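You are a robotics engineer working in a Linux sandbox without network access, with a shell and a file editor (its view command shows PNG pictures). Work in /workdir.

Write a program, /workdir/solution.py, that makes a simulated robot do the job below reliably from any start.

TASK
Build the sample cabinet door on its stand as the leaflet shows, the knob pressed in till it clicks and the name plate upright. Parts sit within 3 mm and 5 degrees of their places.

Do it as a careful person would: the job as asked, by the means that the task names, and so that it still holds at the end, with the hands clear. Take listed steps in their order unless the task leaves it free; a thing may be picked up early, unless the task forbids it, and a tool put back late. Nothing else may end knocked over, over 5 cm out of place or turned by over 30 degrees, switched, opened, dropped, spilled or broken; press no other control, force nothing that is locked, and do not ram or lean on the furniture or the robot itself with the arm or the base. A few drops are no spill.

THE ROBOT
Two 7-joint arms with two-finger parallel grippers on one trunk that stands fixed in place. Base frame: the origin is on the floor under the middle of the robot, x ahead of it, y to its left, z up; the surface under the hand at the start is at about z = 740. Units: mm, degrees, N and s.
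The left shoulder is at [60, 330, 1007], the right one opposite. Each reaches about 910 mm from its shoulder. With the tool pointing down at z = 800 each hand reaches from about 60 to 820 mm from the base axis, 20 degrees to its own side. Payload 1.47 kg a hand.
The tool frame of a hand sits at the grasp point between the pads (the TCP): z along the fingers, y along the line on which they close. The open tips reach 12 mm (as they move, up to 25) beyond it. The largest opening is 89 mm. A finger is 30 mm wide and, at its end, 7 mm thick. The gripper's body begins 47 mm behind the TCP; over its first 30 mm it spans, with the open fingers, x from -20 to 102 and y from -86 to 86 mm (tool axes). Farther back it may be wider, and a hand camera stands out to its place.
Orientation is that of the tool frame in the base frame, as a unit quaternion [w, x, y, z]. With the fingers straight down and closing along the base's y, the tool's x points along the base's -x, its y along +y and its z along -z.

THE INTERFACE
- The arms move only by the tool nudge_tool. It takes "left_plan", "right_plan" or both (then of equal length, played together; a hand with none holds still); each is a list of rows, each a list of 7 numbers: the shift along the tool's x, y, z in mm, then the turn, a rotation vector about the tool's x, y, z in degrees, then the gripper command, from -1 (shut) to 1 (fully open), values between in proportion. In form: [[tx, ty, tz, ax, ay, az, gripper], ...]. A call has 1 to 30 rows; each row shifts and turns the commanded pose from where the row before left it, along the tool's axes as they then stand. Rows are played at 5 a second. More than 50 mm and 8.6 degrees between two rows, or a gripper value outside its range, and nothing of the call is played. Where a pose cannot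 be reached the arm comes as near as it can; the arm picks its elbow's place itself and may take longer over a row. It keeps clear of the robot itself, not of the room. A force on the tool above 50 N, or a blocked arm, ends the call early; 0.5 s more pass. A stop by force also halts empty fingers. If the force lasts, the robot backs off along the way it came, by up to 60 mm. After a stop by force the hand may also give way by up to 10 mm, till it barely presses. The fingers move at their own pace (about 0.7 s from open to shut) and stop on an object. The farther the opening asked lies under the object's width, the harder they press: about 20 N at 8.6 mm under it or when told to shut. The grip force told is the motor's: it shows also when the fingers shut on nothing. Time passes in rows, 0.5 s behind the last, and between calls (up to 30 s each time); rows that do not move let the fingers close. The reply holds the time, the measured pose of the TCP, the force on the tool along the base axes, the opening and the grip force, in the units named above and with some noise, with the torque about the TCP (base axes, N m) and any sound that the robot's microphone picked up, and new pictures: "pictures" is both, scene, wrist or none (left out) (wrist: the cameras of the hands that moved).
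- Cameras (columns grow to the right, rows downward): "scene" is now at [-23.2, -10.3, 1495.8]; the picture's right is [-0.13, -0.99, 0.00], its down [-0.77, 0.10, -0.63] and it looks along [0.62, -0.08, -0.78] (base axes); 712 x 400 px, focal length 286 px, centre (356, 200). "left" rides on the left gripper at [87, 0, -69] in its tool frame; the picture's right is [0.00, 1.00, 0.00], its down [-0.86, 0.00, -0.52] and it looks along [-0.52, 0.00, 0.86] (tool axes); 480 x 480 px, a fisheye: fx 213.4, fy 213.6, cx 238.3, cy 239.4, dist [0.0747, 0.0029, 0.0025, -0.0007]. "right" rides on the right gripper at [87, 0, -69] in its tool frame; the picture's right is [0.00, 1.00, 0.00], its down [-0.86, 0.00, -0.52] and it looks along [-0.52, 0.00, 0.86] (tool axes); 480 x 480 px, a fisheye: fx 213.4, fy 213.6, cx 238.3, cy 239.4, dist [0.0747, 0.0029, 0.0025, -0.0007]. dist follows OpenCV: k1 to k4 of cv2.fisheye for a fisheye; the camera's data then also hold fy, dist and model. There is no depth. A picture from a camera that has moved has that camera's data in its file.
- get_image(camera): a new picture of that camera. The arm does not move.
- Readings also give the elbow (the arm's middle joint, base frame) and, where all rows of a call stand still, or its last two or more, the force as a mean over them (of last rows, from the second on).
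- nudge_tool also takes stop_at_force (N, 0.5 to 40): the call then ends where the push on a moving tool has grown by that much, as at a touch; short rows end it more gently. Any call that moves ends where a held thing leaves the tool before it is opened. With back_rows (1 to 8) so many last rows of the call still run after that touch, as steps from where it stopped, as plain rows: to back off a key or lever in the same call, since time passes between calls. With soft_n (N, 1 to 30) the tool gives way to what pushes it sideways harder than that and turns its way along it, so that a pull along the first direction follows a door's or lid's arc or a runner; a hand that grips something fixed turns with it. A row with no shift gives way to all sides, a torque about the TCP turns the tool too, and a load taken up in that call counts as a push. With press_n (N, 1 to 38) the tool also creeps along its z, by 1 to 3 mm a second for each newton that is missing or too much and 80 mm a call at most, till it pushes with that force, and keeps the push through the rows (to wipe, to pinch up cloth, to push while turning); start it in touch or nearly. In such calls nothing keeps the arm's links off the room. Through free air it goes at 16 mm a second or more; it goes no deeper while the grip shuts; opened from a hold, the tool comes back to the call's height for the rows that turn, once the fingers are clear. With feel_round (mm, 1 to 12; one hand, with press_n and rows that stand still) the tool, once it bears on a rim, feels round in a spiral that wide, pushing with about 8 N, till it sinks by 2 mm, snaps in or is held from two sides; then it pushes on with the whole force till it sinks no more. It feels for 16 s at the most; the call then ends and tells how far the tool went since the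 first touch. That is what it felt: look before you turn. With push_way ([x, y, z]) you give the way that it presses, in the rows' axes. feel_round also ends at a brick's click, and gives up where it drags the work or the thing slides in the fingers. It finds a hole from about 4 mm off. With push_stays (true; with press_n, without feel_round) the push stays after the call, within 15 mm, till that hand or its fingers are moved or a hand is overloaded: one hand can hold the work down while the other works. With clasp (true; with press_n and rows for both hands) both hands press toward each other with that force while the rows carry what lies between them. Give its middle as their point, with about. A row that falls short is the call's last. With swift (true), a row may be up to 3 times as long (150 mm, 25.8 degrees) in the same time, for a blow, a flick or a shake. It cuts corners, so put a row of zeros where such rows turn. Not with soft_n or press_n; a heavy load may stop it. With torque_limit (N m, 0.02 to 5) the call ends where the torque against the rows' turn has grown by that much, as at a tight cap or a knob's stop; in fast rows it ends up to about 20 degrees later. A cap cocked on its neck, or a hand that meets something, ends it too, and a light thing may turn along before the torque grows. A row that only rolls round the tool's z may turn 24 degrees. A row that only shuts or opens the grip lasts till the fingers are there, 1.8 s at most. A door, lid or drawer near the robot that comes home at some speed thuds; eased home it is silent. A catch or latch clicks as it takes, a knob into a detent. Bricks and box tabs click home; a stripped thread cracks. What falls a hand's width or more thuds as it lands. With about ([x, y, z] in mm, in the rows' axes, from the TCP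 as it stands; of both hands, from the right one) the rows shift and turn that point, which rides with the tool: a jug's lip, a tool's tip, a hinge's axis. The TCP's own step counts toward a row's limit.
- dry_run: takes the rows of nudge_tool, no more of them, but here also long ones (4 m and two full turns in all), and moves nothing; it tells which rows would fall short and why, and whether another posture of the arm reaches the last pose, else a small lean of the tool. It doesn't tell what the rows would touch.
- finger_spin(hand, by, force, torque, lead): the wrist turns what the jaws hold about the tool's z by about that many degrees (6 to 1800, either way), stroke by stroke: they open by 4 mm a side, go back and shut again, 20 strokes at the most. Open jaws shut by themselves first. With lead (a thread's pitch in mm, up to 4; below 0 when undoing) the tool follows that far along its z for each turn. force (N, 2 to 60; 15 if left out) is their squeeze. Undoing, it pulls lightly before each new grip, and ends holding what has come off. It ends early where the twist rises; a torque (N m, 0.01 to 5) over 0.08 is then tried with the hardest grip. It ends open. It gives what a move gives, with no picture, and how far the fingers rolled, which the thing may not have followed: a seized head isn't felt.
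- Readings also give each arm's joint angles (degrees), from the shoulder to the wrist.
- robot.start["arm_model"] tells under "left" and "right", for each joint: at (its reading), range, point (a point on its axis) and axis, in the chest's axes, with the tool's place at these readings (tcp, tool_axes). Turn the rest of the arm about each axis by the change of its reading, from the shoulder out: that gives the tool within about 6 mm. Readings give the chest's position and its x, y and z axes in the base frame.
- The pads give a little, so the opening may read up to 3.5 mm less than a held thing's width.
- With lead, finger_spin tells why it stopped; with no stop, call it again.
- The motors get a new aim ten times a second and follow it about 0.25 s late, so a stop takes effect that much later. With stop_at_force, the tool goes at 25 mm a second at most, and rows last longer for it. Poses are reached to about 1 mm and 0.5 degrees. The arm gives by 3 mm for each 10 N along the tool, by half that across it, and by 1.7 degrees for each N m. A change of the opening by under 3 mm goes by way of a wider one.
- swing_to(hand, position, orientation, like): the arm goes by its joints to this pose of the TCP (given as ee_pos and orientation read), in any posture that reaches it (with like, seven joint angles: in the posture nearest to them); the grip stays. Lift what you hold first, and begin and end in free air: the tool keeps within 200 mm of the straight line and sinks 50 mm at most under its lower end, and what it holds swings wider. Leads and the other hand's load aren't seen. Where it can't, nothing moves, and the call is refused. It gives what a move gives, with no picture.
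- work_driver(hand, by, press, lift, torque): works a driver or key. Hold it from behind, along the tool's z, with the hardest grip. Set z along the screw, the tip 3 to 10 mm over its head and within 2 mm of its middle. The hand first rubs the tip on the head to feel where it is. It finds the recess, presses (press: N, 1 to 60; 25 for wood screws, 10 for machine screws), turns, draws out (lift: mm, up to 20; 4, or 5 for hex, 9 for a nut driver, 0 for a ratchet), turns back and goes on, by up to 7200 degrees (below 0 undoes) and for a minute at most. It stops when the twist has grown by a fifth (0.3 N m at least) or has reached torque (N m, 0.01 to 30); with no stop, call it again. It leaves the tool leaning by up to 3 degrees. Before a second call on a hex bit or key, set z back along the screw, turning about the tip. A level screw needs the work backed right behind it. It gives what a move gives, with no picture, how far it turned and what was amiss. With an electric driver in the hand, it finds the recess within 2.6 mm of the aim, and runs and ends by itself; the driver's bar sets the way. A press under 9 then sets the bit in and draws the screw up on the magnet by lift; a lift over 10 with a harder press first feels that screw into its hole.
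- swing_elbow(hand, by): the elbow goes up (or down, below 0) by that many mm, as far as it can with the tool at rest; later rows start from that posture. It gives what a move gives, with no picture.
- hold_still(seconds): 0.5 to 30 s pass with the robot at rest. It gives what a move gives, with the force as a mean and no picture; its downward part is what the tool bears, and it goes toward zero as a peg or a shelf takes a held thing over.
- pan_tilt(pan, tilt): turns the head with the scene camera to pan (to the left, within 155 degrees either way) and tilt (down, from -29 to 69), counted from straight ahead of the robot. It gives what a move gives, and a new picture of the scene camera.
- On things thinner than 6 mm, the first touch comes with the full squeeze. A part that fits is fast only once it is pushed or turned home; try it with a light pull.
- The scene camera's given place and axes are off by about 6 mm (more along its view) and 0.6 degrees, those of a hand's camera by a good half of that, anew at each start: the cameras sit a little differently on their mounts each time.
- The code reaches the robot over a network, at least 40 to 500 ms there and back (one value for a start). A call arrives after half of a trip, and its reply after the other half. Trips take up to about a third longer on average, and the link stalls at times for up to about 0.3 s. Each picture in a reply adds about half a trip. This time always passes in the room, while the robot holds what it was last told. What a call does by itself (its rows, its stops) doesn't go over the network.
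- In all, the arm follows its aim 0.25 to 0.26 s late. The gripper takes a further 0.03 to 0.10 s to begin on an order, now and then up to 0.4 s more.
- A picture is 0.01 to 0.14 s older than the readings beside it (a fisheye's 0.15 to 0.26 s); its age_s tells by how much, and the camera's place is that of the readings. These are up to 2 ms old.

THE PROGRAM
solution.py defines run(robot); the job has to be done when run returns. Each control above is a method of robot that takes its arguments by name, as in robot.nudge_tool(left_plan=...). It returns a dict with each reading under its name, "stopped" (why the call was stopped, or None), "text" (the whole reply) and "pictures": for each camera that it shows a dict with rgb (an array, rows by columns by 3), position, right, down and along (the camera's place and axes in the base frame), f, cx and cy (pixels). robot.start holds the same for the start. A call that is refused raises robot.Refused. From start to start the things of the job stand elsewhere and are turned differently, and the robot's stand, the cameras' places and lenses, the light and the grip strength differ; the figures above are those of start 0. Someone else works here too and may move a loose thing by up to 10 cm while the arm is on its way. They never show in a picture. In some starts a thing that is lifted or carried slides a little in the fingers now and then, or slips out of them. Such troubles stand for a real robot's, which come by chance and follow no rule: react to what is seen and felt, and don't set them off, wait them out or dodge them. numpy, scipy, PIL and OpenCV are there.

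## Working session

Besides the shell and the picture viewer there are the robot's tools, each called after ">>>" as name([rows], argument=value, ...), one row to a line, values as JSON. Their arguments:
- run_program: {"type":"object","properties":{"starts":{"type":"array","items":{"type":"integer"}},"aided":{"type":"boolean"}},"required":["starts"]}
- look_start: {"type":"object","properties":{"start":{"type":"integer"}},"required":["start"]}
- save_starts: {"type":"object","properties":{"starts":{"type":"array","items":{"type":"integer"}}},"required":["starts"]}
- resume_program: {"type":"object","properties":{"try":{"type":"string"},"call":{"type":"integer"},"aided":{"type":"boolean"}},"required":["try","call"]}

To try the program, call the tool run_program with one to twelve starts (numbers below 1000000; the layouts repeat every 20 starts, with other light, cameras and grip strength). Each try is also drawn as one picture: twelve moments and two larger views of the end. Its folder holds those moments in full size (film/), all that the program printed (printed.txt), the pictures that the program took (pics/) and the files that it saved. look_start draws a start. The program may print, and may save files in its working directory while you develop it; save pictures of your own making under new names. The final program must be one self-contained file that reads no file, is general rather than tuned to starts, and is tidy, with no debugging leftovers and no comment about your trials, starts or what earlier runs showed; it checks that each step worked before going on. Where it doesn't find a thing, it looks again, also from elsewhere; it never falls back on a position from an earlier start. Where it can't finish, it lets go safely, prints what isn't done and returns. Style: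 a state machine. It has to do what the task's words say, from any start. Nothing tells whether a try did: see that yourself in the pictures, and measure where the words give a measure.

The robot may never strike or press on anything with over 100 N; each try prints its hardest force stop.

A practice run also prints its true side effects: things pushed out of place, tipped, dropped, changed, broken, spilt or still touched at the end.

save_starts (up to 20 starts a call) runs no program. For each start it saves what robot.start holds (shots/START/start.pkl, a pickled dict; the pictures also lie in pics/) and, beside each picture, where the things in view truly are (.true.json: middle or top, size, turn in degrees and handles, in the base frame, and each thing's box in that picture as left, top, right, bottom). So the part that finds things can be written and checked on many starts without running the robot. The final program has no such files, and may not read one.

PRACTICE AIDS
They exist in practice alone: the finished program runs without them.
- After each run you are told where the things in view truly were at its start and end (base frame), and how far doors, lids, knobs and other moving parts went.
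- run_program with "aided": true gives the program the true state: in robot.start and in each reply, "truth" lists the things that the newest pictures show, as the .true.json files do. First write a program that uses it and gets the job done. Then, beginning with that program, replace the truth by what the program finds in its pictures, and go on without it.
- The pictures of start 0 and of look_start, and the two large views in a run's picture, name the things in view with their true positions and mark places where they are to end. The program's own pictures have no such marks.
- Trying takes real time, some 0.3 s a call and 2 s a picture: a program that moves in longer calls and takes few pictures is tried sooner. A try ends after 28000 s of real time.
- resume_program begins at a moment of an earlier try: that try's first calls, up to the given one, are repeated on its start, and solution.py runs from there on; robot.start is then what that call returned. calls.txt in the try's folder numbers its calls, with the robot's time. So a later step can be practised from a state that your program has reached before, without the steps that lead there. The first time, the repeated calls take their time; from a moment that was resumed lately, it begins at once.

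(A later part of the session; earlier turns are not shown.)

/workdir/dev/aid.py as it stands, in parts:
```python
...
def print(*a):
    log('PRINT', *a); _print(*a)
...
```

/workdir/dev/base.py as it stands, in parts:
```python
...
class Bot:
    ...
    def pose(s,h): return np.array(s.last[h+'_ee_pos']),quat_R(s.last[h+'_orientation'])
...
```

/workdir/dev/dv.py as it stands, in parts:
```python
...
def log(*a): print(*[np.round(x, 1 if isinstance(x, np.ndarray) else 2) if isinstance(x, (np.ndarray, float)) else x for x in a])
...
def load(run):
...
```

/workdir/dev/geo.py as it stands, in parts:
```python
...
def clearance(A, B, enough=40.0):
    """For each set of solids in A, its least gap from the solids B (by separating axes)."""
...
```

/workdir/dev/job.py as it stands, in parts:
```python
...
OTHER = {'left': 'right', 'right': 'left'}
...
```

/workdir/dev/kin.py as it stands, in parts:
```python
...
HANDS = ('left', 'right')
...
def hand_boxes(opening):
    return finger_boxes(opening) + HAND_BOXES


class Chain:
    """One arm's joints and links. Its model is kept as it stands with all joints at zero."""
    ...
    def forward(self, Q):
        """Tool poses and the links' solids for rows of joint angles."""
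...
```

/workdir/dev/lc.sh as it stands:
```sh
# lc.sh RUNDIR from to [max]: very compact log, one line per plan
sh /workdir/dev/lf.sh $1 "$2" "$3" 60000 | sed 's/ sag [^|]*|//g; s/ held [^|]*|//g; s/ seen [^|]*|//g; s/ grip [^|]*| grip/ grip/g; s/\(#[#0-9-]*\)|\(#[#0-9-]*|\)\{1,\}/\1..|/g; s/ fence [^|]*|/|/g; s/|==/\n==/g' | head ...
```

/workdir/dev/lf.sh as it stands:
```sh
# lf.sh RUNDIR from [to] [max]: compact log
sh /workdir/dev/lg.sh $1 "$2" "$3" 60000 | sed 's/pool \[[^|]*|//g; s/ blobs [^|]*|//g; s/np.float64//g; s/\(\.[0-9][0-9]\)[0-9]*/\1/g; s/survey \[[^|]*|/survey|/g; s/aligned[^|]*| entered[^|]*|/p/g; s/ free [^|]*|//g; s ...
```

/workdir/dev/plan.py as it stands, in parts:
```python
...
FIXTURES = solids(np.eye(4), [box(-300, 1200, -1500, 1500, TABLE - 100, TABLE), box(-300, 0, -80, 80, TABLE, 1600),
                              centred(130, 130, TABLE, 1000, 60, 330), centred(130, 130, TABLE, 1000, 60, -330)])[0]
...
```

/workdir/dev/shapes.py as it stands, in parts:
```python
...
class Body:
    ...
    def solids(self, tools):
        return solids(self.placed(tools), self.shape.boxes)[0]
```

```bash
cd /workdir/dev; cat find.py
```

```text
# ---------------------------------------------------------------- finding things

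BINS = 12


def open_sight(view, bodies):
    """A mask of the pixels that show neither the robot nor these bodies."""
    h, w = view.image.shape[:2]
    mask = view.inside(np.dstack(np.meshgrid(np.arange(w), np.arange(h))).astype(float)).astype(np.uint8)
    lattice = np.array(np.meshgrid(*[np.linspace(-1, 1, 5)] * 3)).reshape(3, -1).T
    for s in np.vstack([grown(view.blocks, 2.0)] + [b.solids(view.tools) for b in bodies]):
        C = apply(inv(view.T), s[0] + (lattice * s[4]) @ s[1:4])
        C = C[C[:, 2] > 0.2 * norm(C)]
        if len(C) > 2:
            cv2.fillConvexPoly(mask, cv2.convexHull(view.pixel(C).round().astype(np.int32)), 0)
    return mask


def tone(picture):
    r, g, b = np.moveaxis(np.log(picture + 6), -1, 0)
    return np.stack([(r + g + b) / 3, r - b, g - (r + b) / 2], -1)


def tone_match(tones, middle, spread):
    return 1 / (1 + (np.maximum(np.abs(tones - middle) / spread - 0.7, 0) ** 2).sum(-1)) ** 2


def table_tone(view):
    """The table's colour in this picture: that of the bluer half of what shows of its middle."""
    P = np.dstack(np.meshgrid(np.arange(220, 740, 8.0), np.arange(-550, 350, 8.0), TABLE)).reshape(-1, 3)
    P = P[view.visible(P)]
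    if len(P) < 50:
        return vec(4.5, -0.5, 0.0)
    tones = tone(view.sample(view.project(P)[None])[0])
    return np.median(tones[tones[:, 1] < np.percentile(tones[:, 1], 10) + 0.2], axis=0)


def template(shape, rest, spacing):
    """What shows of a resting shape from above: points on its edges, their ways, points on its faces, their tones."""
    def along(length, fewest, most):
        n = int(np.clip(length / spacing, fewest, most))
        return (np.arange(n) + 0.5) / n

    edges, faces = [], []
    for a, b in apply(rest, shape.lines):
        if abs(unit(b - a)[2]) < 0.93:
            edges += [np.r_[a + t * (b - a), unit(b - a)] for t in along(norm(b - a), 2, 10)]
    for (low, high), colour in zip(shape.boxes, shape.tones):
        for k in np.nonzero(np.abs(rest[2, :3]) > 0.25)[0]:
            shares = [0.1 + 0.8 * along(size, 1, 5) for size in high - low]
            shares[k] = [float(rest[2, k] > 0)]
            grid = np.reshape(np.meshgrid(*shares), (3, -1)).T
            faces += [np.r_[apply(rest, low + t * (high - low)), colour] for t in grid]
    blocks = grown(solids(rest, shape.boxes)[0], 0.4)
    edges, faces = (rows[unhidden(Z * 1e5, rows[:, :3] + Z * 2, blocks)] for rows in map(np.array, (edges, faces)))
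    return edges[:, :3], edges[:, 3:], faces[:, :3], faces[:, 3].astype(int)


class TopView:
    """Pictures laid onto level planes over a patch of the table, to search them for shapes."""

    def __init__(self, views, x, y, cell, hidden=(), blur=0):
        self.views, self.cell, self.blur = views, cell, blur
        self.xs, self.ys = np.arange(*x, cell), np.arange(*y, cell)
        self.masks = [open_sight(v, hidden) for v in views]
        self.tables = [table_tone(v).astype(np.float32) for v in views]
        self.layers = {}

    def layer(self, z):
        """At height z: how plainly an edge runs through each place (by direction, then in any), and each tone fits."""
        if z in self.layers:
            return self.layers[z]
        P = np.dstack(np.meshgrid(self.xs, self.ys, z, indexing='ij'))
        count = np.full(P.shape[:2], 0.02, np.float32)
        total = count * np.float32([0.35] * (BINS + 1) + [0.5] * len(TONES))[:, None, None]
        for view, mask, table in zip(self.views, self.masks, self.tables):
            C = apply(inv(view.T), P)
            uv = cv2.resize(view.pixel(C).astype(np.float32), None, fx=2, fy=2)
            shown = cv2.erode(view.sample(uv, mask), np.ones((7, 7), np.uint8))[::2, ::2] * (C[..., 2] > 0)
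            weight = (shown * 500.0 * max(view.T[2, 3] - z, 0) / (C * C).sum(2)).astype(np.float32)
            picture = tone(cv2.resize(view.sample(uv), P.shape[1::-1], interpolation=cv2.INTER_AREA)) - table
            gx, gy = (cv2.Sobel(picture[..., :2], -1, *order) / 4 for order in ((0, 1), (1, 0)))
            xx, yy, xy = (gx * gx).sum(2), (gy * gy).sum(2), (gx * gy).sum(2)
            strength = np.clip((np.sqrt(xx + yy) - 0.06) / 0.2, 0, 1)
            for k, a in enumerate(np.arange(BINS + 1, dtype=np.float32) * 2 * np.pi / BINS):
                match = (np.cos(a) * (yy - xx) - np.sin(a) * 2 * xy) / (xx + yy + 1e-6)
                edge = strength * np.clip((match - 0.55) / 0.3, 0, 1) if k < BINS else strength * 0.7
                total[k] += cv2.dilate(edge, np.ones((2 * self.blur + 1,) * 2, np.uint8)) * weight
            for k, (middle, spread) in enumerate(TONES):
                total[BINS + 1 + k] += weight * tone_match(picture, middle, spread)
            count += weight
        self.layers[z] = total / count
        return self.layers[z]

    def mean(self, P, channels, i, j):
        """The mean of the layers' channels under the points P, moved to each of the places i, j."""
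        total = 0
        for (x, y, z), k in zip(P, channels):
            rows = np.clip(i + round(x / self.cell), 0, len(self.xs) - 1)
            columns = np.clip(j + round(y / self.cell), 0, len(self.ys) - 1)
            total = total + self.layer(4 * round(z / 4))[k].take(rows * len(self.ys) + columns)
        return total / len(P)

    def search(self, shape, rest, yaws, n=3):
        """The n best places of a shape that rests so, turned by one of these angles, as (score, pose)."""
        edges, ways, faces, tones = template(shape, rest, 2.5 * self.cell)
        best, turn = np.zeros((2, len(self.xs), len(self.ys)))
        i, j = np.indices(best.shape).reshape(2, -1)
        near = np.argsort(norm(faces[:, :2]))[:5]
        likely = self.mean(faces[near], BINS + 1 + tones[near], i, j).reshape(best.shape)
        keep = np.argsort(-ndimage.maximum_filter(likely, 3).ravel())[:20000]
        i, j = i[keep], j[keep]
        for yaw in yaws:
            R = rot(Z, yaw)
            bins = np.round((np.arctan2(ways[:, 1], ways[:, 0]) + np.radians(yaw)) / np.pi * BINS).astype(int) % BINS
            score = self.mean(edges @ R.T, np.where(np.abs(ways[:, 2]) > 0.4, BINS, bins), i, j)
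            score *= 0.25 + 0.75 * self.mean(faces @ R.T, BINS + 1 + tones, i, j)
            better = score > best[i, j]
            best[i[better], j[better]], turn[i[better], j[better]] = score[better], yaw
        smooth = best + 0.1 * cv2.blur(best, (5, 5))
        i, j = np.nonzero(smooth == ndimage.maximum_filter(smooth, 7))
        return [(best[i[k], j[k]], flat_pose(self.xs[i[k]], self.ys[j[k]], 0, turn[i[k], j[k]]) @ rest)
                for k in np.argsort(-smooth[i, j])[:n]]


def surroundings(body, views, others):
    """The top view of the patch within which someone may have moved a body."""
    radius = body.shape.radius
    return TopView(views, *(body.middle[:2, None] + vec(-1, 1) * (115 + radius)), min(2.5, radius / 15), others)


def bare_spots(views):
    """The places before the robot round which the pictures show nothing but table, nearest the middle first."""
    top = TopView(views, (180, 560), (-520, 380), 5)
    bare = np.pad(top.layer(TABLE)[BINS + 1 + BARE] > 0.6, 1)
    room = ndimage.distance_transform_edt(bare)[1:-1, 1:-1] * top.cell
    spots = [vec(top.xs[i], top.ys[j]) for i, j in np.argwhere(room > 60) if i % 8 == j % 8 == 0]
    return sorted(spots, key=lambda spot: norm(spot - (380, 0)))


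def locate(shape, top, others, rests, yaws=(0, 360), mounts=()):
    """The body of this shape that best explains the pictures of a top view, or None. These mounts may yet be off."""
    steps = int((yaws[1] - yaws[0]) / min(15, np.degrees(1.5 * top.cell / shape.radius))) + 2
    hits = [hit for rest in rests for hit in top.search(shape, rest, np.linspace(*yaws, steps))]
    hits.sort(key=lambda hit: -hit[0])
    best, most, given = None, 0.0, np.array(mounts)
    for score, T in hits[:8]:
        if score < max(0.3, 0.6 * hits[0][0]):
            break
        for turn in (0, 180) if yaws[1] - yaws[0] > 180 else (0,):
            body = Body(shape, pivot(apply(T, shape.middle), Z, turn) @ T)
            fit([(body, top.views, table_moves(body))], others, (7, 4, 2), mounts)
            for mount, before in zip(mounts, given):
                mount[:] = before
            crowded = any(clearance(body.solids({})[None], b.solids(top.views[0].tools))[0] < -6 for b in others)
            if body.evidence * score > most and not crowded:
                best, most = body, body.evidence * score
    return best


def filled_with(colour, views, P, others):
    """For each of these points, how well all pictures agree that something of this colour is there."""
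    total, count = 0.0, 0.7
    for view in views:
        shown = view.visible(P, others)
        match = tone_match(tone(view.image) - table_tone(view), *(TONES[colour] * [[1], [1.4]]))
        telling = np.maximum(open_sight(view, [b for b in others if b.shape.tones[0] == colour]), 1 - match)
        match, telling = np.moveaxis(view.sample(view.project(P), np.dstack([match, telling])), -1, 0)
        total, count = total + shown * telling * match, count + shown * telling
    return (total / count) ** 2


def blobs(size, colour, views, near, others, random):
    """The poses, best first, at which a block of this size covers a lump of this colour and stands out from the air."""
    cell, low = 5.0, vec(near[0] - 250, near[1] - 250, TABLE)
    P = low + cell * np.moveaxis(np.indices((100, 100, 56)), 0, -1)
    volume = filled_with(colour, views, P, others)
    lattice = np.array(list(product(*[(np.arange(n) + 0.5) / n - 0.5 for n in np.ceil(size / 22).astype(int)])))
    inner = lattice * size
    outer = np.vstack([inner[np.abs(inner[:, k] - end) < 1] + (np.sign(way) * (size[k] / 2 + 12) - end) * axis
                       for k, axis in enumerate(np.eye(3)) for way, end in ((-1, inner[0, k]), (1, inner[-1, k]))])
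    weights = np.r_[np.full(len(inner), 1 / len(inner)), np.full(len(outer), -0.7 / len(outer))]

    def worth(middles, turns):
        places = (middles[:, None] + np.vstack([inner, outer]) @ back(turns.as_matrix()) - low) / cell
        return ndimage.map_coordinates(volume, places.T, order=1).T @ weights

    odds = volume.ravel() ** 3 + 1e-9
    middles, turns = random.choice(P.reshape(-1, 3), 40000, p=odds / odds.sum()), Rotation.random(40000, random)
    best = np.argsort(-worth(middles, turns))[:300]
    middles, turns = middles[best], turns[best]
    scores, across = worth(middles, turns), np.hypot(np.roll(size, 1), np.roll(size, 2))
    for spread in np.linspace(1, 0.15, 150):
        moved = middles + turns.apply(random.normal(0, spread, (300, 3)) * (4 + size / 12))
        spun = turns * Rotation.from_rotvec(random.normal(0, spread, (300, 3)) * 12 / across)
        new = worth(moved, spun)
        better = new > scores
        middles[better], turns[better], scores[better] = moved[better], spun[better], new[better]
    found = []
    for k in np.argsort(-scores):
        if all(norm(middles[k] - T[:3, 3]) > 25 for _, T in found):
            found.append((scores[k], pose(middles[k], turns[k].as_matrix())))
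    return found


def locate_leaning(shape, views, near, others):
    """The best body of this shape near a point, in any pose: it may have fallen and lean on others."""
    size, random = np.ptp(shape.boxes[0], axis=0), np.random.default_rng(len(views))
    axes, length = np.eye(3)[np.argsort(-size)], size.max()
    frame = pose(R=axes * np.linalg.det(axes)) @ pose(-shape.boxes[0].mean(0))
    hits = blobs(axes @ size, shape.tones[0], views, near, others, random)[:4]
    log('   blobs', [(round(w, 2), T[:3, 3].round(), T[:3, 0].round(2)) for w, T in hits])
    ground = np.vstack([FIXTURES] + [b.solids(views[0].tools) for b in others])
    flips = [pose(R=rot(axis, 180)) for axis in (0 * X, X, Y, Z)]

    def trial(share, T):
        body = Body(shape, T @ frame)
        fit([(body, views, moves(body.T, (6, 6, 6), (6, 6, 6), body.middle))], others, (7, 4, 2))
        return share * body.evidence / (1 + (clearance(body.solids({})[None], ground)[0] / 12) ** 2), share, body

    pool = [trial(share, T @ pose(R=rot(X, roll))) for share, T in hits for roll in range(0, 360, 45)]
    for k in range(100):
        pool.sort(key=lambda entry: -entry[0])
        spread = random.normal(0, 1 - k / 130, (2, 3))
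        change = pose(spread[0] * (length / 12, 3, 3), rot(spread[1] * (20, 3, 2))) @ flips[k % 4]
        _, share, body = pool[random.integers(5 - k // 20)]
        pool.append(trial(share, body.T @ inv(frame) @ change))
    log('   pool', [round(w[0]) for w in pool[:6]])
    return max(pool, key=lambda entry: entry[0])[2]


def rightly_turned(body, views, others):
    """Of the poses in which a body's main block looks the same, the one in which its marks show dark."""
    def worth(T):
        P, total = apply(T, body.shape.marks), 0
        for view in views:
            uv = view.project(P)
            shown = view.visible(P, [body, *others]).all(1) * np.clip(norm(uv[:, 1] - uv[:, 2]) / 8, 0, 1) ** 2
            level = np.log(view.sample(uv).mean(-1) + 6)
            total += shown @ (np.clip(level[:, 1:].min(1) - level[:, 0], 0, 0.2) - 0.06)
        return total

    poses = [body.T @ pivot(body.shape.boxes[0].mean(0), axis, 180) for axis in (0 * X, X, Y, Z)]
    log('   marks', vec(*map(worth, poses)) * 10)
    return max(poses, key=lambda T: worth(T) + 0.1 * (T is poses[0]))


class Bench(dict):
    """The things on the bench by name, and what the pictures tell of their places."""

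    def __init__(self):
        super().__init__({name: Body(shape) for name, shape in KIT.items()})
        for name, (holder, place) in PACKED.items():
            self[name].base, self[name].seat = self[holder], pose(place)

    def known(self, *without):
        return [b for b in self.values() if b.T is not None and b not in without]

    def family(self, body):
        """The base that a body sits in, or the body itself, and then all that sits in that."""
        root = body.base or body
        return [root] + [b for b in self.values() if b.base is root]

    def whole(self, body):
        """A body's family as one new body."""
        root, *riders = self.family(body)
        shape = root.shape
        for rider in riders:
            shape = shape.joined(rider.shape, rider.seat)
        return Body(shape, root.T)

    def put(self, body, T):
        """Sets the pose of a body's family; None forgets it."""
        root, *riders = self.family(body)
        root.T = T
        for rider in riders:
            rider.T = None if T is None else T @ rider.seat

    def find(self, body, views, anyhow=False, mounts=(), fell=None):
        """Searches for a body's family: near its place if it has one, else round the point where it fell or all over.

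        anyhow: also in unlikely rests. True if it was found.
        """
        whole, others = self.whole(body), self.known(*self.family(body))
        shape = whole.shape
        cell, blur = (4, 1) if shape.radius > 100 else (2.5, 0)
        if whole.T is not None:
            top = surroundings(whole, views, others)
        elif fell is not None:
            top = TopView(views, *(fell[:2, None] + vec(-300, 300)), cell, others, blur)
        elif shape is LEAFLET:
            top = TopView(views[:1], (550, 1080), (-520, 350), 6, others, blur=1)
        else:
            top = TopView(views, (150, 900), (-720, 480), cell, others, blur)
        height = 0 if whole.T is None else apply(whole.T, shape.corners)[:, 2].min() - TABLE
        rests = [shape.resting(R) for R in shape.rests[:None if anyhow else shape.usual]]
        rests = [shifted(rest, height * Z) for rest in rests] if height > 8 else rests
        found = locate(shape, top, others, rests, (-130, -50) if shape is LEAFLET else (0, 360), mounts)
        if anyhow and whole.T is None and body.shape.handles:
            rival = locate_leaning(shape, views, (top.xs.mean(), top.ys.mean()), others)
            log('  leaning', found and (found.support, found.evidence), rival and (rival.support, rival.evidence))
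            found = rival if not found or rival.evidence > 1.2 * found.evidence + 3 else found
        self.last = found  #dev
        if found and found.support > 0.42:
            self.put(body, rightly_turned(found, views, others) if len(shape.marks) else found.T)
            return True
        return False

    def follow(self, body, views):
        """Brings the place of a body's family up to date, also if it was moved. False if it is not to be seen."""
        whole, others = self.whole(body), self.known(*self.family(body))
        rest = shifted(whole.T, -whole.middle * (1, 1, 0))
        rival = locate(whole.shape, surroundings(whole, views, others), others, [rest], (-50, 50))
        fit([(whole, views, table_moves(whole, 3, 2))], others)
        if rival and rival.support > 0.5 and rival.evidence > 1.15 * whole.evidence + 2:
            whole = rival
        if whole.support > 0.33:
            self.put(body, whole.T)
        self.last = whole  #dev
        return whole.support > 0.33

    def in_hand(self, part, anchor, views, width):
        """Fits a held part from where it was known to lie. True if it has plainly slid or swivelled since."""
        others, down = self.known(part), -views[0].tools[part.hand][2, :3]
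        pads = pose((0, 0, tip_reach(width) - 10), rot(Y, np.degrees(np.arctan2(down[0], down[2]))))
        stay = Body(part.shape, anchor, part.hand)
        fit([(stay, views, moves(inv(pads) @ anchor, (0.8, 0.4, 0.8), (0.5, 0.6, 0.5), np.zeros(3)))], others, (3, 2))
        best, most = stay, 1.04 * stay.found + 1
        for slide in (2, 7, 13, 19, 25, 31):
            for turn in (0, -5, 5, -11, 11, -18, 18):
                start = pose(slide * Z, rot(Y, turn)) @ inv(pads) @ anchor
                trial = Body(part.shape, pads @ start, part.hand)
                fit([(trial, views, moves(start, (1.2, 0.4, 2.5), (0.5, 3, 0.5), np.zeros(3)))], others, (6, 3, 2))
                distance, angle = gap(inv(anchor) @ pads, inv(trial.T) @ pads)
                worth = trial.found * min(1, stay.seen / max(trial.seen, 1)) - 0.3 * (distance + angle)
                if worth > most:
                    best, most = trial, worth
        D = inv(pads) @ best.T @ inv(anchor) @ pads  #dev
        log('  held', D[:3, 3], rotvec(D[:3, :3]), best.support, stay.found, best.found, 'SLID' * (best is not stay))
        part.T = best.T
        return best is not stay

    def in_fingers(self, part, anchor, view):
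        """The same for a small part. The picture tells its place across the line of sight; a slide goes downward."""
        sight, trials = tool_pose(part.middle, part.middle - CAMERA, X), []
        for aside in (0, -4, 4):
            trial = Body(part.shape, shifted(part.T, aside * sight[:3, 0]), part.hand)
            fit([(trial, [view], moves(inv(sight) @ part.T, (2, 0.3, 0), (0, 0, 0)))], self.known(part), (7, 4, 3))
            trials.append((trial.found - 1.2 * gap(trial.T, part.T)[0], trial))
        best = max(trials, key=lambda t: t[0])[1]
        log('  held', (best.T - part.T)[:3, 3], best.support, [round(t.found) for _, t in trials])
        if best.support < 0.45 or best.found < 15:
            return False
        down = unit(-view.tools[part.hand][2, :3] * (1, 0, 1))
        aside, share = (best.T - anchor)[:3, 3] @ sight[:3, 0], down @ sight[:3, 0]
        slid = abs(share) > 0.45 and aside * np.sign(share) > 2.2
        part.T = shifted(anchor, down * aside / share) if slid else best.T
        log('  sag', aside, share, 'SLID' * int(slid))
        return slid

    def sits(self, part, base, seat, views):
        """Whether the pictures show a part in this seat of a base. If so, it joins that family."""
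        whole, trial, middle = self.whole(base), Body(part.shape, base.T @ seat), pose(part.shape.middle)
        jobs = [(whole, views, table_moves(whole, 2, 1)),
                (trial, views, moves(trial.T, (2, 2, 2), (1, 1, 1), trial.middle))]
        fit(jobs, self.known(part, *self.family(base)), (4, 3, 2))
        distance, angle = gap(whole.T @ seat @ middle, trial.T @ middle)
        log('   sits', distance, angle, trial.support, trial.seen)
        if trial.support > 0.45 and distance < 4.5 and angle < 5:
            part.T, part.base, part.seat = base.T @ seat, base, seat
        return part.base is base

    def calibrate(self, views, mounts):
        """Fits the cameras' mounts and the things' places to all these pictures at once."""
        roots = [b for b in self.known(self['leaflet'], self['knob']) if not b.base and not b.hand]
        wholes = [self.whole(b) for b in roots]
        others = self.known(*[member for b in roots for member in self.family(b)])
        fit([(w, views, table_moves(w)) for w in wholes], others, (8, 5, 3, 2), mounts)
        for root, whole in zip(roots, wholes):
            self.put(root, whole.T)
```

```bash
cd /workdir/runs; for d in 02[3468]_* 030_* 038_* 039_* 040_* 043_*; do grep -H "lost its load" $d/printed.txt 2>/dev/null; done; echo; ls -d 02[3468]_* 030_* 038_* 039_* 040_* 043_* | wc -l; cd ../dev; sh lc.sh 043_start128 '== name plate' 'zzzz' 3500; echo; cat t21.py; ls /workdir/runs/043_start128 /workdir/runs/043_start121
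```

```text
023_start20/printed.txt:lower rail: the right hand lost its load
024_start34/printed.txt:upper rail: the left hand lost its load
024_start34/printed.txt:crown: the right hand lost its load
030_start54/printed.txt:knob: the left hand lost its load
038_start68/printed.txt:lower rail: the right hand lost its load
039_start72/printed.txt:upper rail: the right hand lost its load
039_start75/printed.txt:panel: the right hand lost its load
039_start79/printed.txt:knob: the left hand lost its load
039_start92/printed.txt:lower rail: the right hand lost its load
040_start112/printed.txt:knob: the right hand lost its load
043_start121/printed.txt:upper rail: the left hand lost its load
043_start128/printed.txt:lower rail: the right hand lost its load
043_start128/printed.txt:name plate: the right hand lost its load
043_start129/printed.txt:knob: the right hand lost its load
043_start129/printed.txt:knob: the right hand lost its load

78
== name plate right 70 5.87 lean [20. 20.] 0.0 22|#90..| grip 70.1 27.9|#92-#93| !swing|PRINT name plate: the right hand lost its load|#94-#100|  leaning ((0.69), (34.39)) ((0.67), (66.30))| marks [-28.7 -30.3 -30.3 -28.7]|survey|#101-#104| marks [-26.9 -42.2 -42.2 -26.9]
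== name plate right 50.23 11.73 lean [30. 30.] 0.0 0|#105..| grip 50.1 27.9|#107-#108..| marks [-31.5 -43.8 -43.8 -31.5]
== name plate right 5.43 9.98 lean [0.3 0.3] 3.57 0|#115..| grip 4.1 25.4|#117-#118..| marks [-25.8 -43.5 -43.5 -25.8]
== name plate right 5.06 10.07 lean [0.3 0.3] 3.57 0|#125..| grip 4.0 25.5|#127-#128..| marks [-22.9 -44.5 -44.5 -22.9]
== name plate right 5.58 9.95 lean [0.3 0.3] 3.57 0|#135..| grip 4.0 25.6|#137-#138..| marks [-34.2 -43.6 -43.6 -34.2]
== name plate right 5.64 9.94 lean [0.3 0.3] 3.57 0|#145..| grip 3.8 25.7|#147-#148..| marks [-29.2 -43.6 -43.6 -29.2]
== name plate right 5.71 9.91 lean [0.3 0.3] 3.57 0|#155..| grip 3.8 25.4|#157-#158..| marks [-32.8 -41. -41. -32.8]
== name plate right 5.54 9.95 lean [0.3 0.3] 3.57 0|#165..| grip 4.0 25.2|#167-#168..| marks [-12.7 -44.1 -44.1 -12.7]
== name plate right 5.68 9.94 lean [0.3 0.3] 3.57 0|#175..| grip 4.0 25.0|#177-#178..|PRINT Not done: name plate|


# the knob's plans on the bench as a recorded run surveyed it
from t2 import *
def real(run):
    V,m=load(run); settled(V,m)
    n=next(k for k,v in enumerate(V) if 'reach' in v.tag); B=V[n].bench()
    first=[v for v in V[:n] if 'survey' in v.tag]
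    d=pickle.load(open('/workdir/shots/0/start.pkl','rb'))
    chest=pose(d['chest position'],np.array(d['chest axes']).T); chains={h:Chain(V[0].raw['model'][h],chest) for h in HANDS}
    P=Planner(chains,B); ys=np.concatenate([apply(b.T,b.shape.corners)[:,1] for b in B.known(B['leaflet'])])
    P.unknown=[box(200,1100,*span,TABLE,TABLE+105) for span in ((ys.max()+60,1200),(-1200,ys.min()-60))]
    return B,P,bare_spots(first)+[B[k].middle[:2] for k in ('crown','lower rail','upper rail','knob')]
if __name__=='__main__':
  for run in sys.argv[1:]:
    B,P,spots=real(run); S=B['stand'].T; b=B['knob']; out=['knob %s up %.1f'%(b.middle.round(),b.T[2,2]),'%d spots'%len(spots)]; t=time.time()
    G=lambda st:[Goal(S@st.seat@u,S[:3,:3]@st.way,st.travel,st.slide,0) for u in B[st.part].shape.turns]
    keep={st.part:B[st.part].T for st in STEPS[:6]}
    for st in STEPS[:6]: B[st.part].T=S@st.seat
    p=P.direct(b,G(STEPS[6]),patience=20)
    for k,T in keep.items(): B[k].T=T
    if not p or p.cost>=AWKWARD:
        q=P.by_table(b,G(STEPS[6]),spots,[])
        out.append('EARLY(%s) %s'%(p and round(p.cost,1),desc(b,q) if q else 'NONE'))
        if q: b.T=q.delivery.goal.T
    for st in STEPS[:6]: B[st.part].T=S@st.seat
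    o=''
    for n in range(3):
        p=P.direct(b,G(STEPS[6]))
        if p and p.cost<=AWKWARD: break
        q=P.by_table(b,G(STEPS[6]),spots,[])
        if not q or (p and p.cost<q.cost): break
        o+=' via[%s up%.1f]'%(desc(b,q),q.delivery.goal.T[2,2]); b.T=q.delivery.goal.T
    print(run,' | '.join(out),'|',o,desc(b,p) if p else 'NONE','%.0fs'%(time.time()-t),flush=True)
/workdir/runs/043_start121:
calls.txt
film
film.png
log.txt
pics
printed.txt
shots.pkl
solution.py

/workdir/runs/043_start128:
calls.txt
film
film.png
log.txt
pics
printed.txt
shots.pkl
solution.py
```

```bash
cd /workdir/dev; cat vision.py; cat dv.py; cat sh.py; cat e11.py | head -5; cat e13.py
```

```text
# ---------------------------------------------------------------- pictures and edge fitting

def grown(blocks, by):
    return blocks + vec(0, 0, 0, 0, by)[:, None]


class View:
    """One picture, its lens, where camera and hands were, and the robot's solids that stood in its way."""

    def __init__(self, data, mount, tools, blocks):
        self.mount, self.tools, self.blocks = mount, tools, blocks
        self.image = data['rgb'].astype(np.float32)
        self.light = 255 * (self.image / 255) ** 2.2
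        self.given = pose(data['position'], np.column_stack([data['right'], data['down'], data['along']]))
        self.focal = vec(data['f'], data.get('fy', data['f']))
        self.centre = vec(data['cx'], data['cy'])
        self.dist = data.get('dist')

    @property
    def T(self):
        return self.given @ pose(self.mount[:3], rot(self.mount[3:]))

    def pixel(self, C):
        """Pixels of points given in the camera's frame."""
        if self.dist is None:
            return self.centre + self.focal * C[..., :2] / np.maximum(C[..., 2:], 1.0)
        r = np.hypot(C[..., 0], C[..., 1]) + 1e-9
        a = np.arctan2(r, C[..., 2])
        k, s = self.dist, a * a
        scale = a * (1 + s * (k[0] + s * (k[1] + s * (k[2] + s * k[3])))) / r
        return self.centre + self.focal * C[..., :2] * scale[..., None]

    def project(self, P):
        return self.pixel(apply(inv(self.T), P))

    def inside(self, uv):
        """Which pixels show the room; a hand camera has a round picture with the palm at its foot."""
        h, w = self.image.shape[:2]
        ok = (uv > 3).all(-1) & (uv[..., 0] < w - 4) & (uv[..., 1] < h - 4)
        if self.dist is not None:
            ok &= (norm(uv - self.centre) < 258) & (uv[..., 1] < 362)
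        return ok

    def sample(self, uv, image=None):
        image = self.image if image is None else image
        grid = uv.reshape(-1, uv.shape[-2], 2).astype(np.float32)
        out = cv2.remap(image, grid, None, cv2.INTER_LINEAR, borderMode=cv2.BORDER_REPLICATE)
        return out.reshape(uv.shape[:-1] + image.shape[2:])

    def visible(self, P, bodies=()):
        """Which points are in the picture and hidden neither by these bodies nor by the robot."""
        blocks = [grown(self.blocks, 1.5)] + [grown(b.solids(self.tools), -0.15) for b in bodies]
        ok = self.inside(self.project(P))
        ok[ok] = unhidden(self.T[:3, 3], P[ok], np.vstack(blocks))
        return ok

    def on_outline(self, P, ways, body):
        """Which points of a body's edges have the background on one side of them."""
        eye, blocks = self.T[:3, 3], body.solids(self.tools)
        aside = 1.3 * unit(np.cross(P - eye, ways))
        return unhidden(eye, 2 * (P + aside) - eye, blocks) | unhidden(eye, 2 * (P - aside) - eye, blocks)


class Track:
    """The edges found in one view near those of one body."""

    KEPT = 3

    def __init__(self, view, body, others, reach):
        self.view, self.body = view, body
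        shape, T = body.shape, body.placed(view.tools)
        P = apply(T, shape.points)
        uv = view.project(P)
        way = view.project(P + shape.ways @ T[:3, :3].T) - uv
        size = norm(way)
        ok = view.visible(P, [body] + [b for b in others if b is not body]) & (size > 0.12)
        dark = shape.tones[0] == BLACK
        if dark:
            ok &= view.on_outline(P, shape.ways @ T[:3, :3].T, body)
        self.points, uv, way = shape.points[ok], uv[ok], unit(way[ok])
        self.weight = np.minimum(size[ok] * shape.spacing[ok] / 3, 1.0)
        self.normal = np.column_stack([-way[:, 1], way[:, 0]])
        if not ok.any():
            return
        self.zoom = view.focal[0] / norm(P[ok] - view.T[:3, 3]).mean()
        steps = np.arange(-reach - 1.5, reach + 1.51, 0.5)
        line = uv[:, None] + steps[:, None] * self.normal[:, None]
        profile = np.mean([view.sample(line + s * way[:, None], view.light) for s in (-1.5, -0.5, 0.5, 1.5)], axis=0)
        slope = norm(profile[:, 3:] - profile[:, :-3])
        level = norm(profile[:, 3:] + profile[:, :-3]) / 2
        steps = (steps[3:] + steps[:-3]) / 2
        a, b, c = slope[:, :-2], slope[:, 1:-1], slope[:, 2:]
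        contrast = np.where((b > a) & (b >= c), 0.45 * b / (level[:, 1:-1] + (0.6 if dark else 10)), 0)
        place = steps[1:-1] + 0.25 * (a - c) / np.minimum(a - 2 * b + c, -1e-6)
        best = np.argsort(-contrast, axis=1)[:, :self.KEPT]
        contrast = np.take_along_axis(contrast, best, 1)
        self.strength = np.clip((contrast - 0.025) / 0.1, 0, 1) * np.sqrt(contrast / (contrast[:, :1] + 1e-6))
        self.found = np.take_along_axis(place, best, 1) + (uv * self.normal).sum(1)[:, None]

    def linearise(self, scale):
        """Misses (px), weights, and their slopes by the body's and the camera's six motions."""
        view = self.view
        M = inv(view.T) @ self.body.placed(view.tools)
        C = apply(M, self.points)
        at = (view.pixel(C) * self.normal).sum(1)
        slope = np.column_stack([((view.pixel(C + 0.1 * e) * self.normal).sum(1) - at) * 10 for e in (X, Y, Z)])
        misses = self.found - at[:, None]
        weights = self.strength / (1 + (misses / scale) ** 2) ** 2
        pick = weights.argmax(1)[:, None]
        own = slope @ M[:3, :3]
        by_body = np.hstack([own, np.radians(np.cross(self.points, own))])
        by_camera = -np.hstack([slope, np.radians(np.cross(C, slope))])
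        miss, weight = np.take_along_axis(misses, pick, 1)[:, 0], np.take_along_axis(weights, pick, 1)[:, 0]
        return miss, weight * self.weight, by_body, by_camera


def fit(jobs, others=(), reaches=(6, 3, 2), mounts=()):
    """Moves bodies (and camera mounts) till their edges lie on those in the pictures.

    jobs: (body, views, motions); the columns of motions are the likely moves of the body in its own frame.
    """
    mount_moves = np.diag([3.0, 3.0, 4.0, 0.4, 0.4, 0.4])
    edges = np.cumsum([0] + [m.shape[1] for _, _, m in jobs] + [6] * len(mounts))
    spans = [slice(a, b) for a, b in zip(edges, edges[1:])]
    total = np.concatenate([np.zeros(edges[len(jobs)])] + [mount / np.diag(mount_moves) for mount in mounts])
    others = list(others) + [b for b, _, _ in jobs if b not in others]
    for reach in reaches:
        tracks = [(k, Track(v, b, others, reach)) for k, (b, views, _) in enumerate(jobs) for v in views]
        tracks = [(k, t) for k, t in tracks if len(t.points)]
        for scale in (reach * 0.7, reach * 0.5, reach * 0.4, reach * 0.4):
            H, g = np.eye(len(total)), -total
            for k, track in tracks:
                miss, weight, by_body, by_camera = track.linearise(scale)
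                J = np.zeros((len(miss), len(total)))
                J[:, spans[k]] = by_body @ jobs[k][2]
                for mount, span in zip(mounts, spans[len(jobs):]):
                    if mount is track.view.mount:
                        J[:, span] = by_camera @ mount_moves
                weight = weight / scale ** 2
                H, g = H + J.T @ (J * weight[:, None]), g + J.T @ (weight * miss)
            step = np.linalg.solve(H, g)
            total = total + step
            for (body, _, motions), span in zip(jobs, spans):
                move = motions @ step[span]
                body.T = body.T @ pose(move[:3], rot(move[3:]))
            for mount, span in zip(mounts, spans[len(jobs):]):
                mount += mount_moves @ step[span]
    for k, (body, _, _) in enumerate(jobs):
        mine = [t for n, t in tracks if n == k]
        body.seen = sum(t.weight.sum() for t in mine)
        body.found = sum(t.linearise(max(1.5, 1.1 * t.zoom))[1].sum() for t in mine)


def moves(T, shift, turn, centre=None):
    """Likely motions of a body at T: mm along and degrees about the axes of the frame that T is given in."""
    R, arm = T[:3, :3].T, np.zeros(3) if centre is None else T[:3, 3] - centre
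    columns = [np.r_[R @ e, 0, 0, 0] * s for e, s in zip((X, Y, Z), shift) if s]
    columns += [np.r_[R @ np.radians(np.cross(e, arm)), R @ e] * a for e, a in zip((X, Y, Z), turn) if a]
    return np.column_stack(columns)


def table_moves(body, shift=10.0, turn=6.0):
    """Likely motions of a body that rests on something level."""
    return moves(body.T, (shift, shift, 0), (0, 0, turn), body.middle)


import sys,glob,pickle,os,time
sys.path.insert(0,'/workdir/dev')
for _f in [f for f in ('head','geo','shapes','kin','plan','vision','find','rig','job') if os.path.exists('/workdir/dev/%s.py'%f)]:
    exec(compile(open('/workdir/dev/%s.py'%_f).read(),_f+'.py','exec'))
exec(open('/workdir/dev/truth.py').read())
def log(*a): print(*[np.round(x, 1 if isinstance(x, np.ndarray) else 2) if isinstance(x, (np.ndarray, float)) else x for x in a])
from view import save,grid,ticks,gam
np.set_printoptions(precision=2,suppress=True,linewidth=160)
def yaw_of(T):
    return np.degrees(np.arctan2(T[1, 0], T[0, 0]))


def qR(q): return Rotation.from_quat([*q[1:],q[0]]).as_matrix()
def rect(v,o,u,w_,W,H,s,g=0.6):
    U,Vv=np.meshgrid((np.arange(int(W*s))+.5)/s-W/2,(np.arange(int(H*s))+.5)/s-H/2)
    P=np.array(o,float)+U[...,None]*np.array(u,float)+Vv[...,None]*np.array(w_,float)
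    m=v.project(P).astype(np.float32)
    return ticks(gam(np.clip(cv2.remap(v.image,m,None,cv2.INTER_CUBIC),0,255),g),W,H,s,5 if W<=100 else 10)
def overlay(v,bodies,s=2,crop=None,g=0.7,others=()):
    im=gam(np.clip(cv2.resize(v.image,None,fx=s,fy=s,interpolation=cv2.INTER_CUBIC),0,255),g); allp=[]
    for b in bodies:
        P=apply(b.placed(v.tools),b.shape.points); ok=v.visible(P,list(bodies)+list(others))
        uv=(v.project(P[ok])+0.5)*s-0.5; allp.append(uv)
        for p in uv: cv2.circle(im,(int(round(p[0]*16)),int(round(p[1]*16))),12,(255,0,0),-1,cv2.LINE_AA,4)
    if crop:
        c=np.vstack(allp).mean(0).astype(int) if len(np.vstack(allp)) else np.array(im.shape[1::-1])//2
        x0=int(np.clip(c[0]-crop//2,0,im.shape[1]-crop)); y0=int(np.clip(c[1]-crop//2,0,im.shape[0]-crop)); im=im[y0:y0+crop,x0:x0+crop]
    return im
def load(run):
    S=pickle.load(open(glob.glob("/workdir/runs/%s/shots.pkl"%("%03d_*"%int(run) if str(run).isdigit() else "%03d_start%s"%(int(run.split(".")[0]),run.split(".")[1])))[0],'rb'))
    mounts={k:np.zeros(6) for k in ('left','right','scene')}; V=[]
    for d in S:
        if d['data']['rgb'].ndim<3: d['data']['rgb']=cv2.imdecode(d['data']['rgb'],1)
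        v=View(d['data'],mounts[d['name']],d['tools'],d['blocks']); v.name=d['name']; v.tag=d['tag']; v.truth=d['truth']; v.time=d['time']; v.raw=d
        v.bench=lambda d=d:bench_(d['bodies'])
        V.append(v)
    return V,mounts
def settled(V,mounts):
    for v in V: mounts[v.name][:]=v.raw['mount']
def bench_(d):
    B=Bench()
    for k,(T,hand,base,seat) in d.items():
        if k in B: B[k].T,B[k].hand,B[k].base,B[k].seat=T,hand,base and B[base],seat
    return B
def truth_of(V):
    T={}
    for v in V:
        for t in v.truth: T[t['name'],t['tilt']>90 and 'rail' in t['name']]=t
    return true_bodies(T.values())
def err(b,t):
    if b.T is None: return 'NONE'
    return '%.1f/%.0f'%(norm(b.middle-t.middle),min(gap(b.T@u,t.T)[1] for u in b.shape.turns))
from dv import *
run=sys.argv[1]; V,m=load(run); ims=[]; crop=int(os.environ.get('CROP',0)); s=float(os.environ.get('S',1))
for a in sys.argv[2:]:
    k,*names=a.split(':'); k=int(k); v=V[k]; settled(V,m); B=V[min(k+1,len(V)-1)].bench()
    bs=[b for n,b in B.items() if b.T is not None and any(x in n for x in names)]
    im=overlay(v,bs,s,crop or None,others=B.known()) if bs else overlay(v,[],s)
    cv2.putText(im,str(k),(4,16),0,0.5,(255,255,0)); ims.append(im)
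save('/workdir/v.png',grid(ims,int(os.environ.get('C',3))))

def experiment(b):
    """practice only: lets each listed part fall once, in its lift or early on its carry"""
    rig = b.rig; swing, lift = rig.swing, b.lift
    seed = int(abs(rig.now['right_ee_pos'][0] * 10 + rig.now['pictures']['scene']['rgb'].sum())); rnd = np.random.default_rng(seed + SEED)


def drive(b, state):
    while state.__name__ not in ('choose', 'go_on', 'give_up') or b.part.hand:
        try: state = state()
        except Trouble as t:
            print('trouble', t); b.troubles += 1; state = b.recover
def experiment(b):
    rng = np.random.default_rng(int(b.rig.now['chest position'][0] * 100 + b.rig.now['left_ee_pos'][0] * 10) % 1000)
    b.early = []; b.todo = [STEPS[6]]; drive(b, b.survey); k = b.part; P = b.planner
    def go(plan, what):
        _, b.grasp, b.pick, b.delivery, b.relay = plan; b.hand = b.grasp.hand
        log('==', what, b.hand, b.grasp.width, b.grasp.play, b.pick.opening, plan.cost, 'lean', np.degrees(np.arccos(-0.99999 * (k.T @ b.grasp.G)[2, 2])))
        drive(b, b.reach)
    for cycle in range(12):
        b.troubles = 1
        if k.T is None: drive(b, b.survey)
        drive(b, b.examine)
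        if k.T is None: continue
        O = P.obstacles(k)[1:]; room = clearance(k.solids({})[None], O)[0]
        log('KNOB', k.middle, k.T[2, 2], 'room', room); P.unknown = []
        if room < 15 or not 0.1 < k.T[2, 2] < 0.5:
            stops = P.lay_goals(k, b.spots)[0]
            plan = P.direct(k, stops, b.barred) or P.by_table(k, b.goals(), b.spots, b.barred) or P.by_pinch(k, b.spots, b.barred)
            if plan: go(plan, 'FREE')
            else: log('NO PLAN')
            continue
        for _ in range(40):
            base = b.bench[rng.choice(['stand', 'stand', 'stile holder'])]; a = rng.uniform(0, 2 * np.pi); yaw = rng.uniform(0, 360)
            for s in np.arange(60, 200, 1.):
                T = flat_pose(*(base.middle[:2] + s * vec(np.cos(a), np.sin(a))), 0, yaw) @ KNOB.resting(rot(X, 73))
                if clearance(solids(T, KNOB.boxes), O)[0] > 2.5: break
            T0, k.T = k.T, T
            easy = any(lean_cost(T @ g.G) < 3 and P.pick(k, g) for g in grasps(KNOB)); k.T = T0
            if easy: continue
            plan = P.direct(k, [Goal(T @ u, -Z, 0, 4.5, 0) for u in KNOB.turns if (T @ u)[2, :3] @ T0[2, :3] > 0.9], patience=3, rough=True)
            if plan: go(plan, 'WALL'); break
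```

```bash
cd /workdir/dev; export OMP_NUM_THREADS=1; cat > t41.py <<'E'
from dv import *
import re
d=pickle.load(open('/workdir/shots/0/start.pkl','rb'))
chest=pose(d['chest position'],np.array(d['chest axes']).T); C={h:Chain(d['arm_model'][h],chest) for h in HANDS}
for f in sorted(glob.glob('/workdir/runs/0[34]*/log.txt')):
    for l in open(f):
        if 'REFUSED' in l:
            a,q,L,R=[np.array(x.split(),float) for x in re.findall(r'\[([^\]]*)\]',l)]
            h='left' if np.allclose(a,L) else 'right'; o=OTHER[h]
            T,links=C[h].forward(np.linspace(a,q,21)); P=T[:,:3,3]
            To,lo=C[o].forward(R if h=='left' else L); other=np.vstack([solids(To,hand_boxes(89))[0],lo[0]])
            mine=np.hstack([links,solids(T,hand_boxes(60))])
            own=min(clearance(solids(T[k],hand_boxes(60)),links[k,:4],200.)[0] for k in range(21))
            print(f[14:26],h[0],a.round().astype(int),q.round().astype(int),'sink %.0f'%(min(P[0,2],P[-1,2])-P[:,2].min()),'oth %.0f fix %.0f own %.0f'%(clearance(mine,other,300.).min(),clearance(mine[:,2:],FIXTURES[1:],300.).min(),own),P[-1].round())
E
python3 t41.py; grep -i -h "refus" /workdir/runs/043_start129/calls.txt | head -3
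```

```text
030_start52/ r [ 72 -13 -59 133 107 -12 -25] [ 64   4 -49 111  76  22 -11] sink 0 oth 300 fix 174 own 137 [ 674. -131. 1119.]
038_start60/ l [ 25  32  13  78  -8  35 -30] [  53   30   14   65  -51   72 -102] sink 0 oth 69 fix 116 own 140 [ 502. -210. 1122.]
038_start64/ r [ 56   4 -39  73  -1  86 -75] [102 -23 -88 112 -10  65 -72] sink 0 oth 300 fix 167 own 118 [ 540. -241.  997.]
038_start67/ r [ 55 -13 -30 113 107 -21  44] [ 39   9 -17  91  68  16  49] sink 0 oth 300 fix 174 own 123 [ 707.  -55. 1261.]
038_start67/ r [ 149  -16 -117   96   30    4   74] [23 32 -3 68 33 52 51] sink 0 oth 300 fix 109 own 145 [ 723.    4. 1084.]
038_start67/ r [ 165  -44 -120   69  -20   49   76] [ 33  45 -18  72  19  85  12] sink 0 oth 300 fix 88 own 131 [586. -94. 846.]
039_start73/ r [ 74 -53 -30 166  75  -2  31] [ 68 -67 -15 165  32  38 -25] sink 0 oth 262 fix 71 own 133 [ 191.  -26. 1093.]
039_start75/ r [ 168  -60 -115   66  -16   51  124] [ 159  -56 -102   74  -42   63   42] sink 0 oth 300 fix 229 own 138 [ 671.    5. 1013.]
039_start92/ r [ 69 -14 -56 134 106 -11 -27] [ 63   4 -48 112  76  22 -13] sink 0 oth 300 fix 176 own 138 [ 672. -136. 1117.]
040_start107 r [ 62 -12 -15 110 104 -22  48] [ 47  10 -16  90  70  18  46] sink 0 oth 300 fix 156 own 122 [ 652.   56. 1255.]
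041_start5/l l [ 71 -42 -44 148 119 -32 -23] [ 63 -19 -33 132  79  -1 -30] sink 0 oth 300 fix 152 own 102 [ 573.  138. 1113.]
042_start29/ r [-50 -13  93 150 -47  20 -74] [-37  11  80 143 -24  25   6] sink 0 oth 245 fix 72 own 154 [366. -14. 832.]
042_start29/ r [-60  -7 108 143  15  24 -23] [-23  36  68 137  -2  31  87] sink 0 oth 273 fix 103 own 154 [300.  40. 797.]
043_start127 r [ 85  -8 -78 111 100 -10  55] [ 74  25 -72  98  74  35  75] sink 0 oth 300 fix 138 own 141 [ 723. -150. 1136.]
043_start129 r [-81   8 105 110  -3  83 -62] [-71 -16  76  96  16  88 -87] sink 0 oth 300 fix 71 own 119 [ 506. -201. 1105.]
043_start129 r [-58 -16 108 139  21  40  98] [-33  14  71  94   1  73  58] sink 0 oth 240 fix 41 own 132 [ 494.  -11. 1088.]
043_start129 r [-88 -16 108  92  32  81  38] [ -7  44  34  49 -18 107  18] sink 0 oth 300 fix 76 own 92 [ 635. -234. 1017.]
043_start129 r [-146  -52  116   47   44  114   -9] [-15  45  51  72 -26  91  33] sink 0 oth 300 fix 63 own 76 [ 603. -148.  934.]
```

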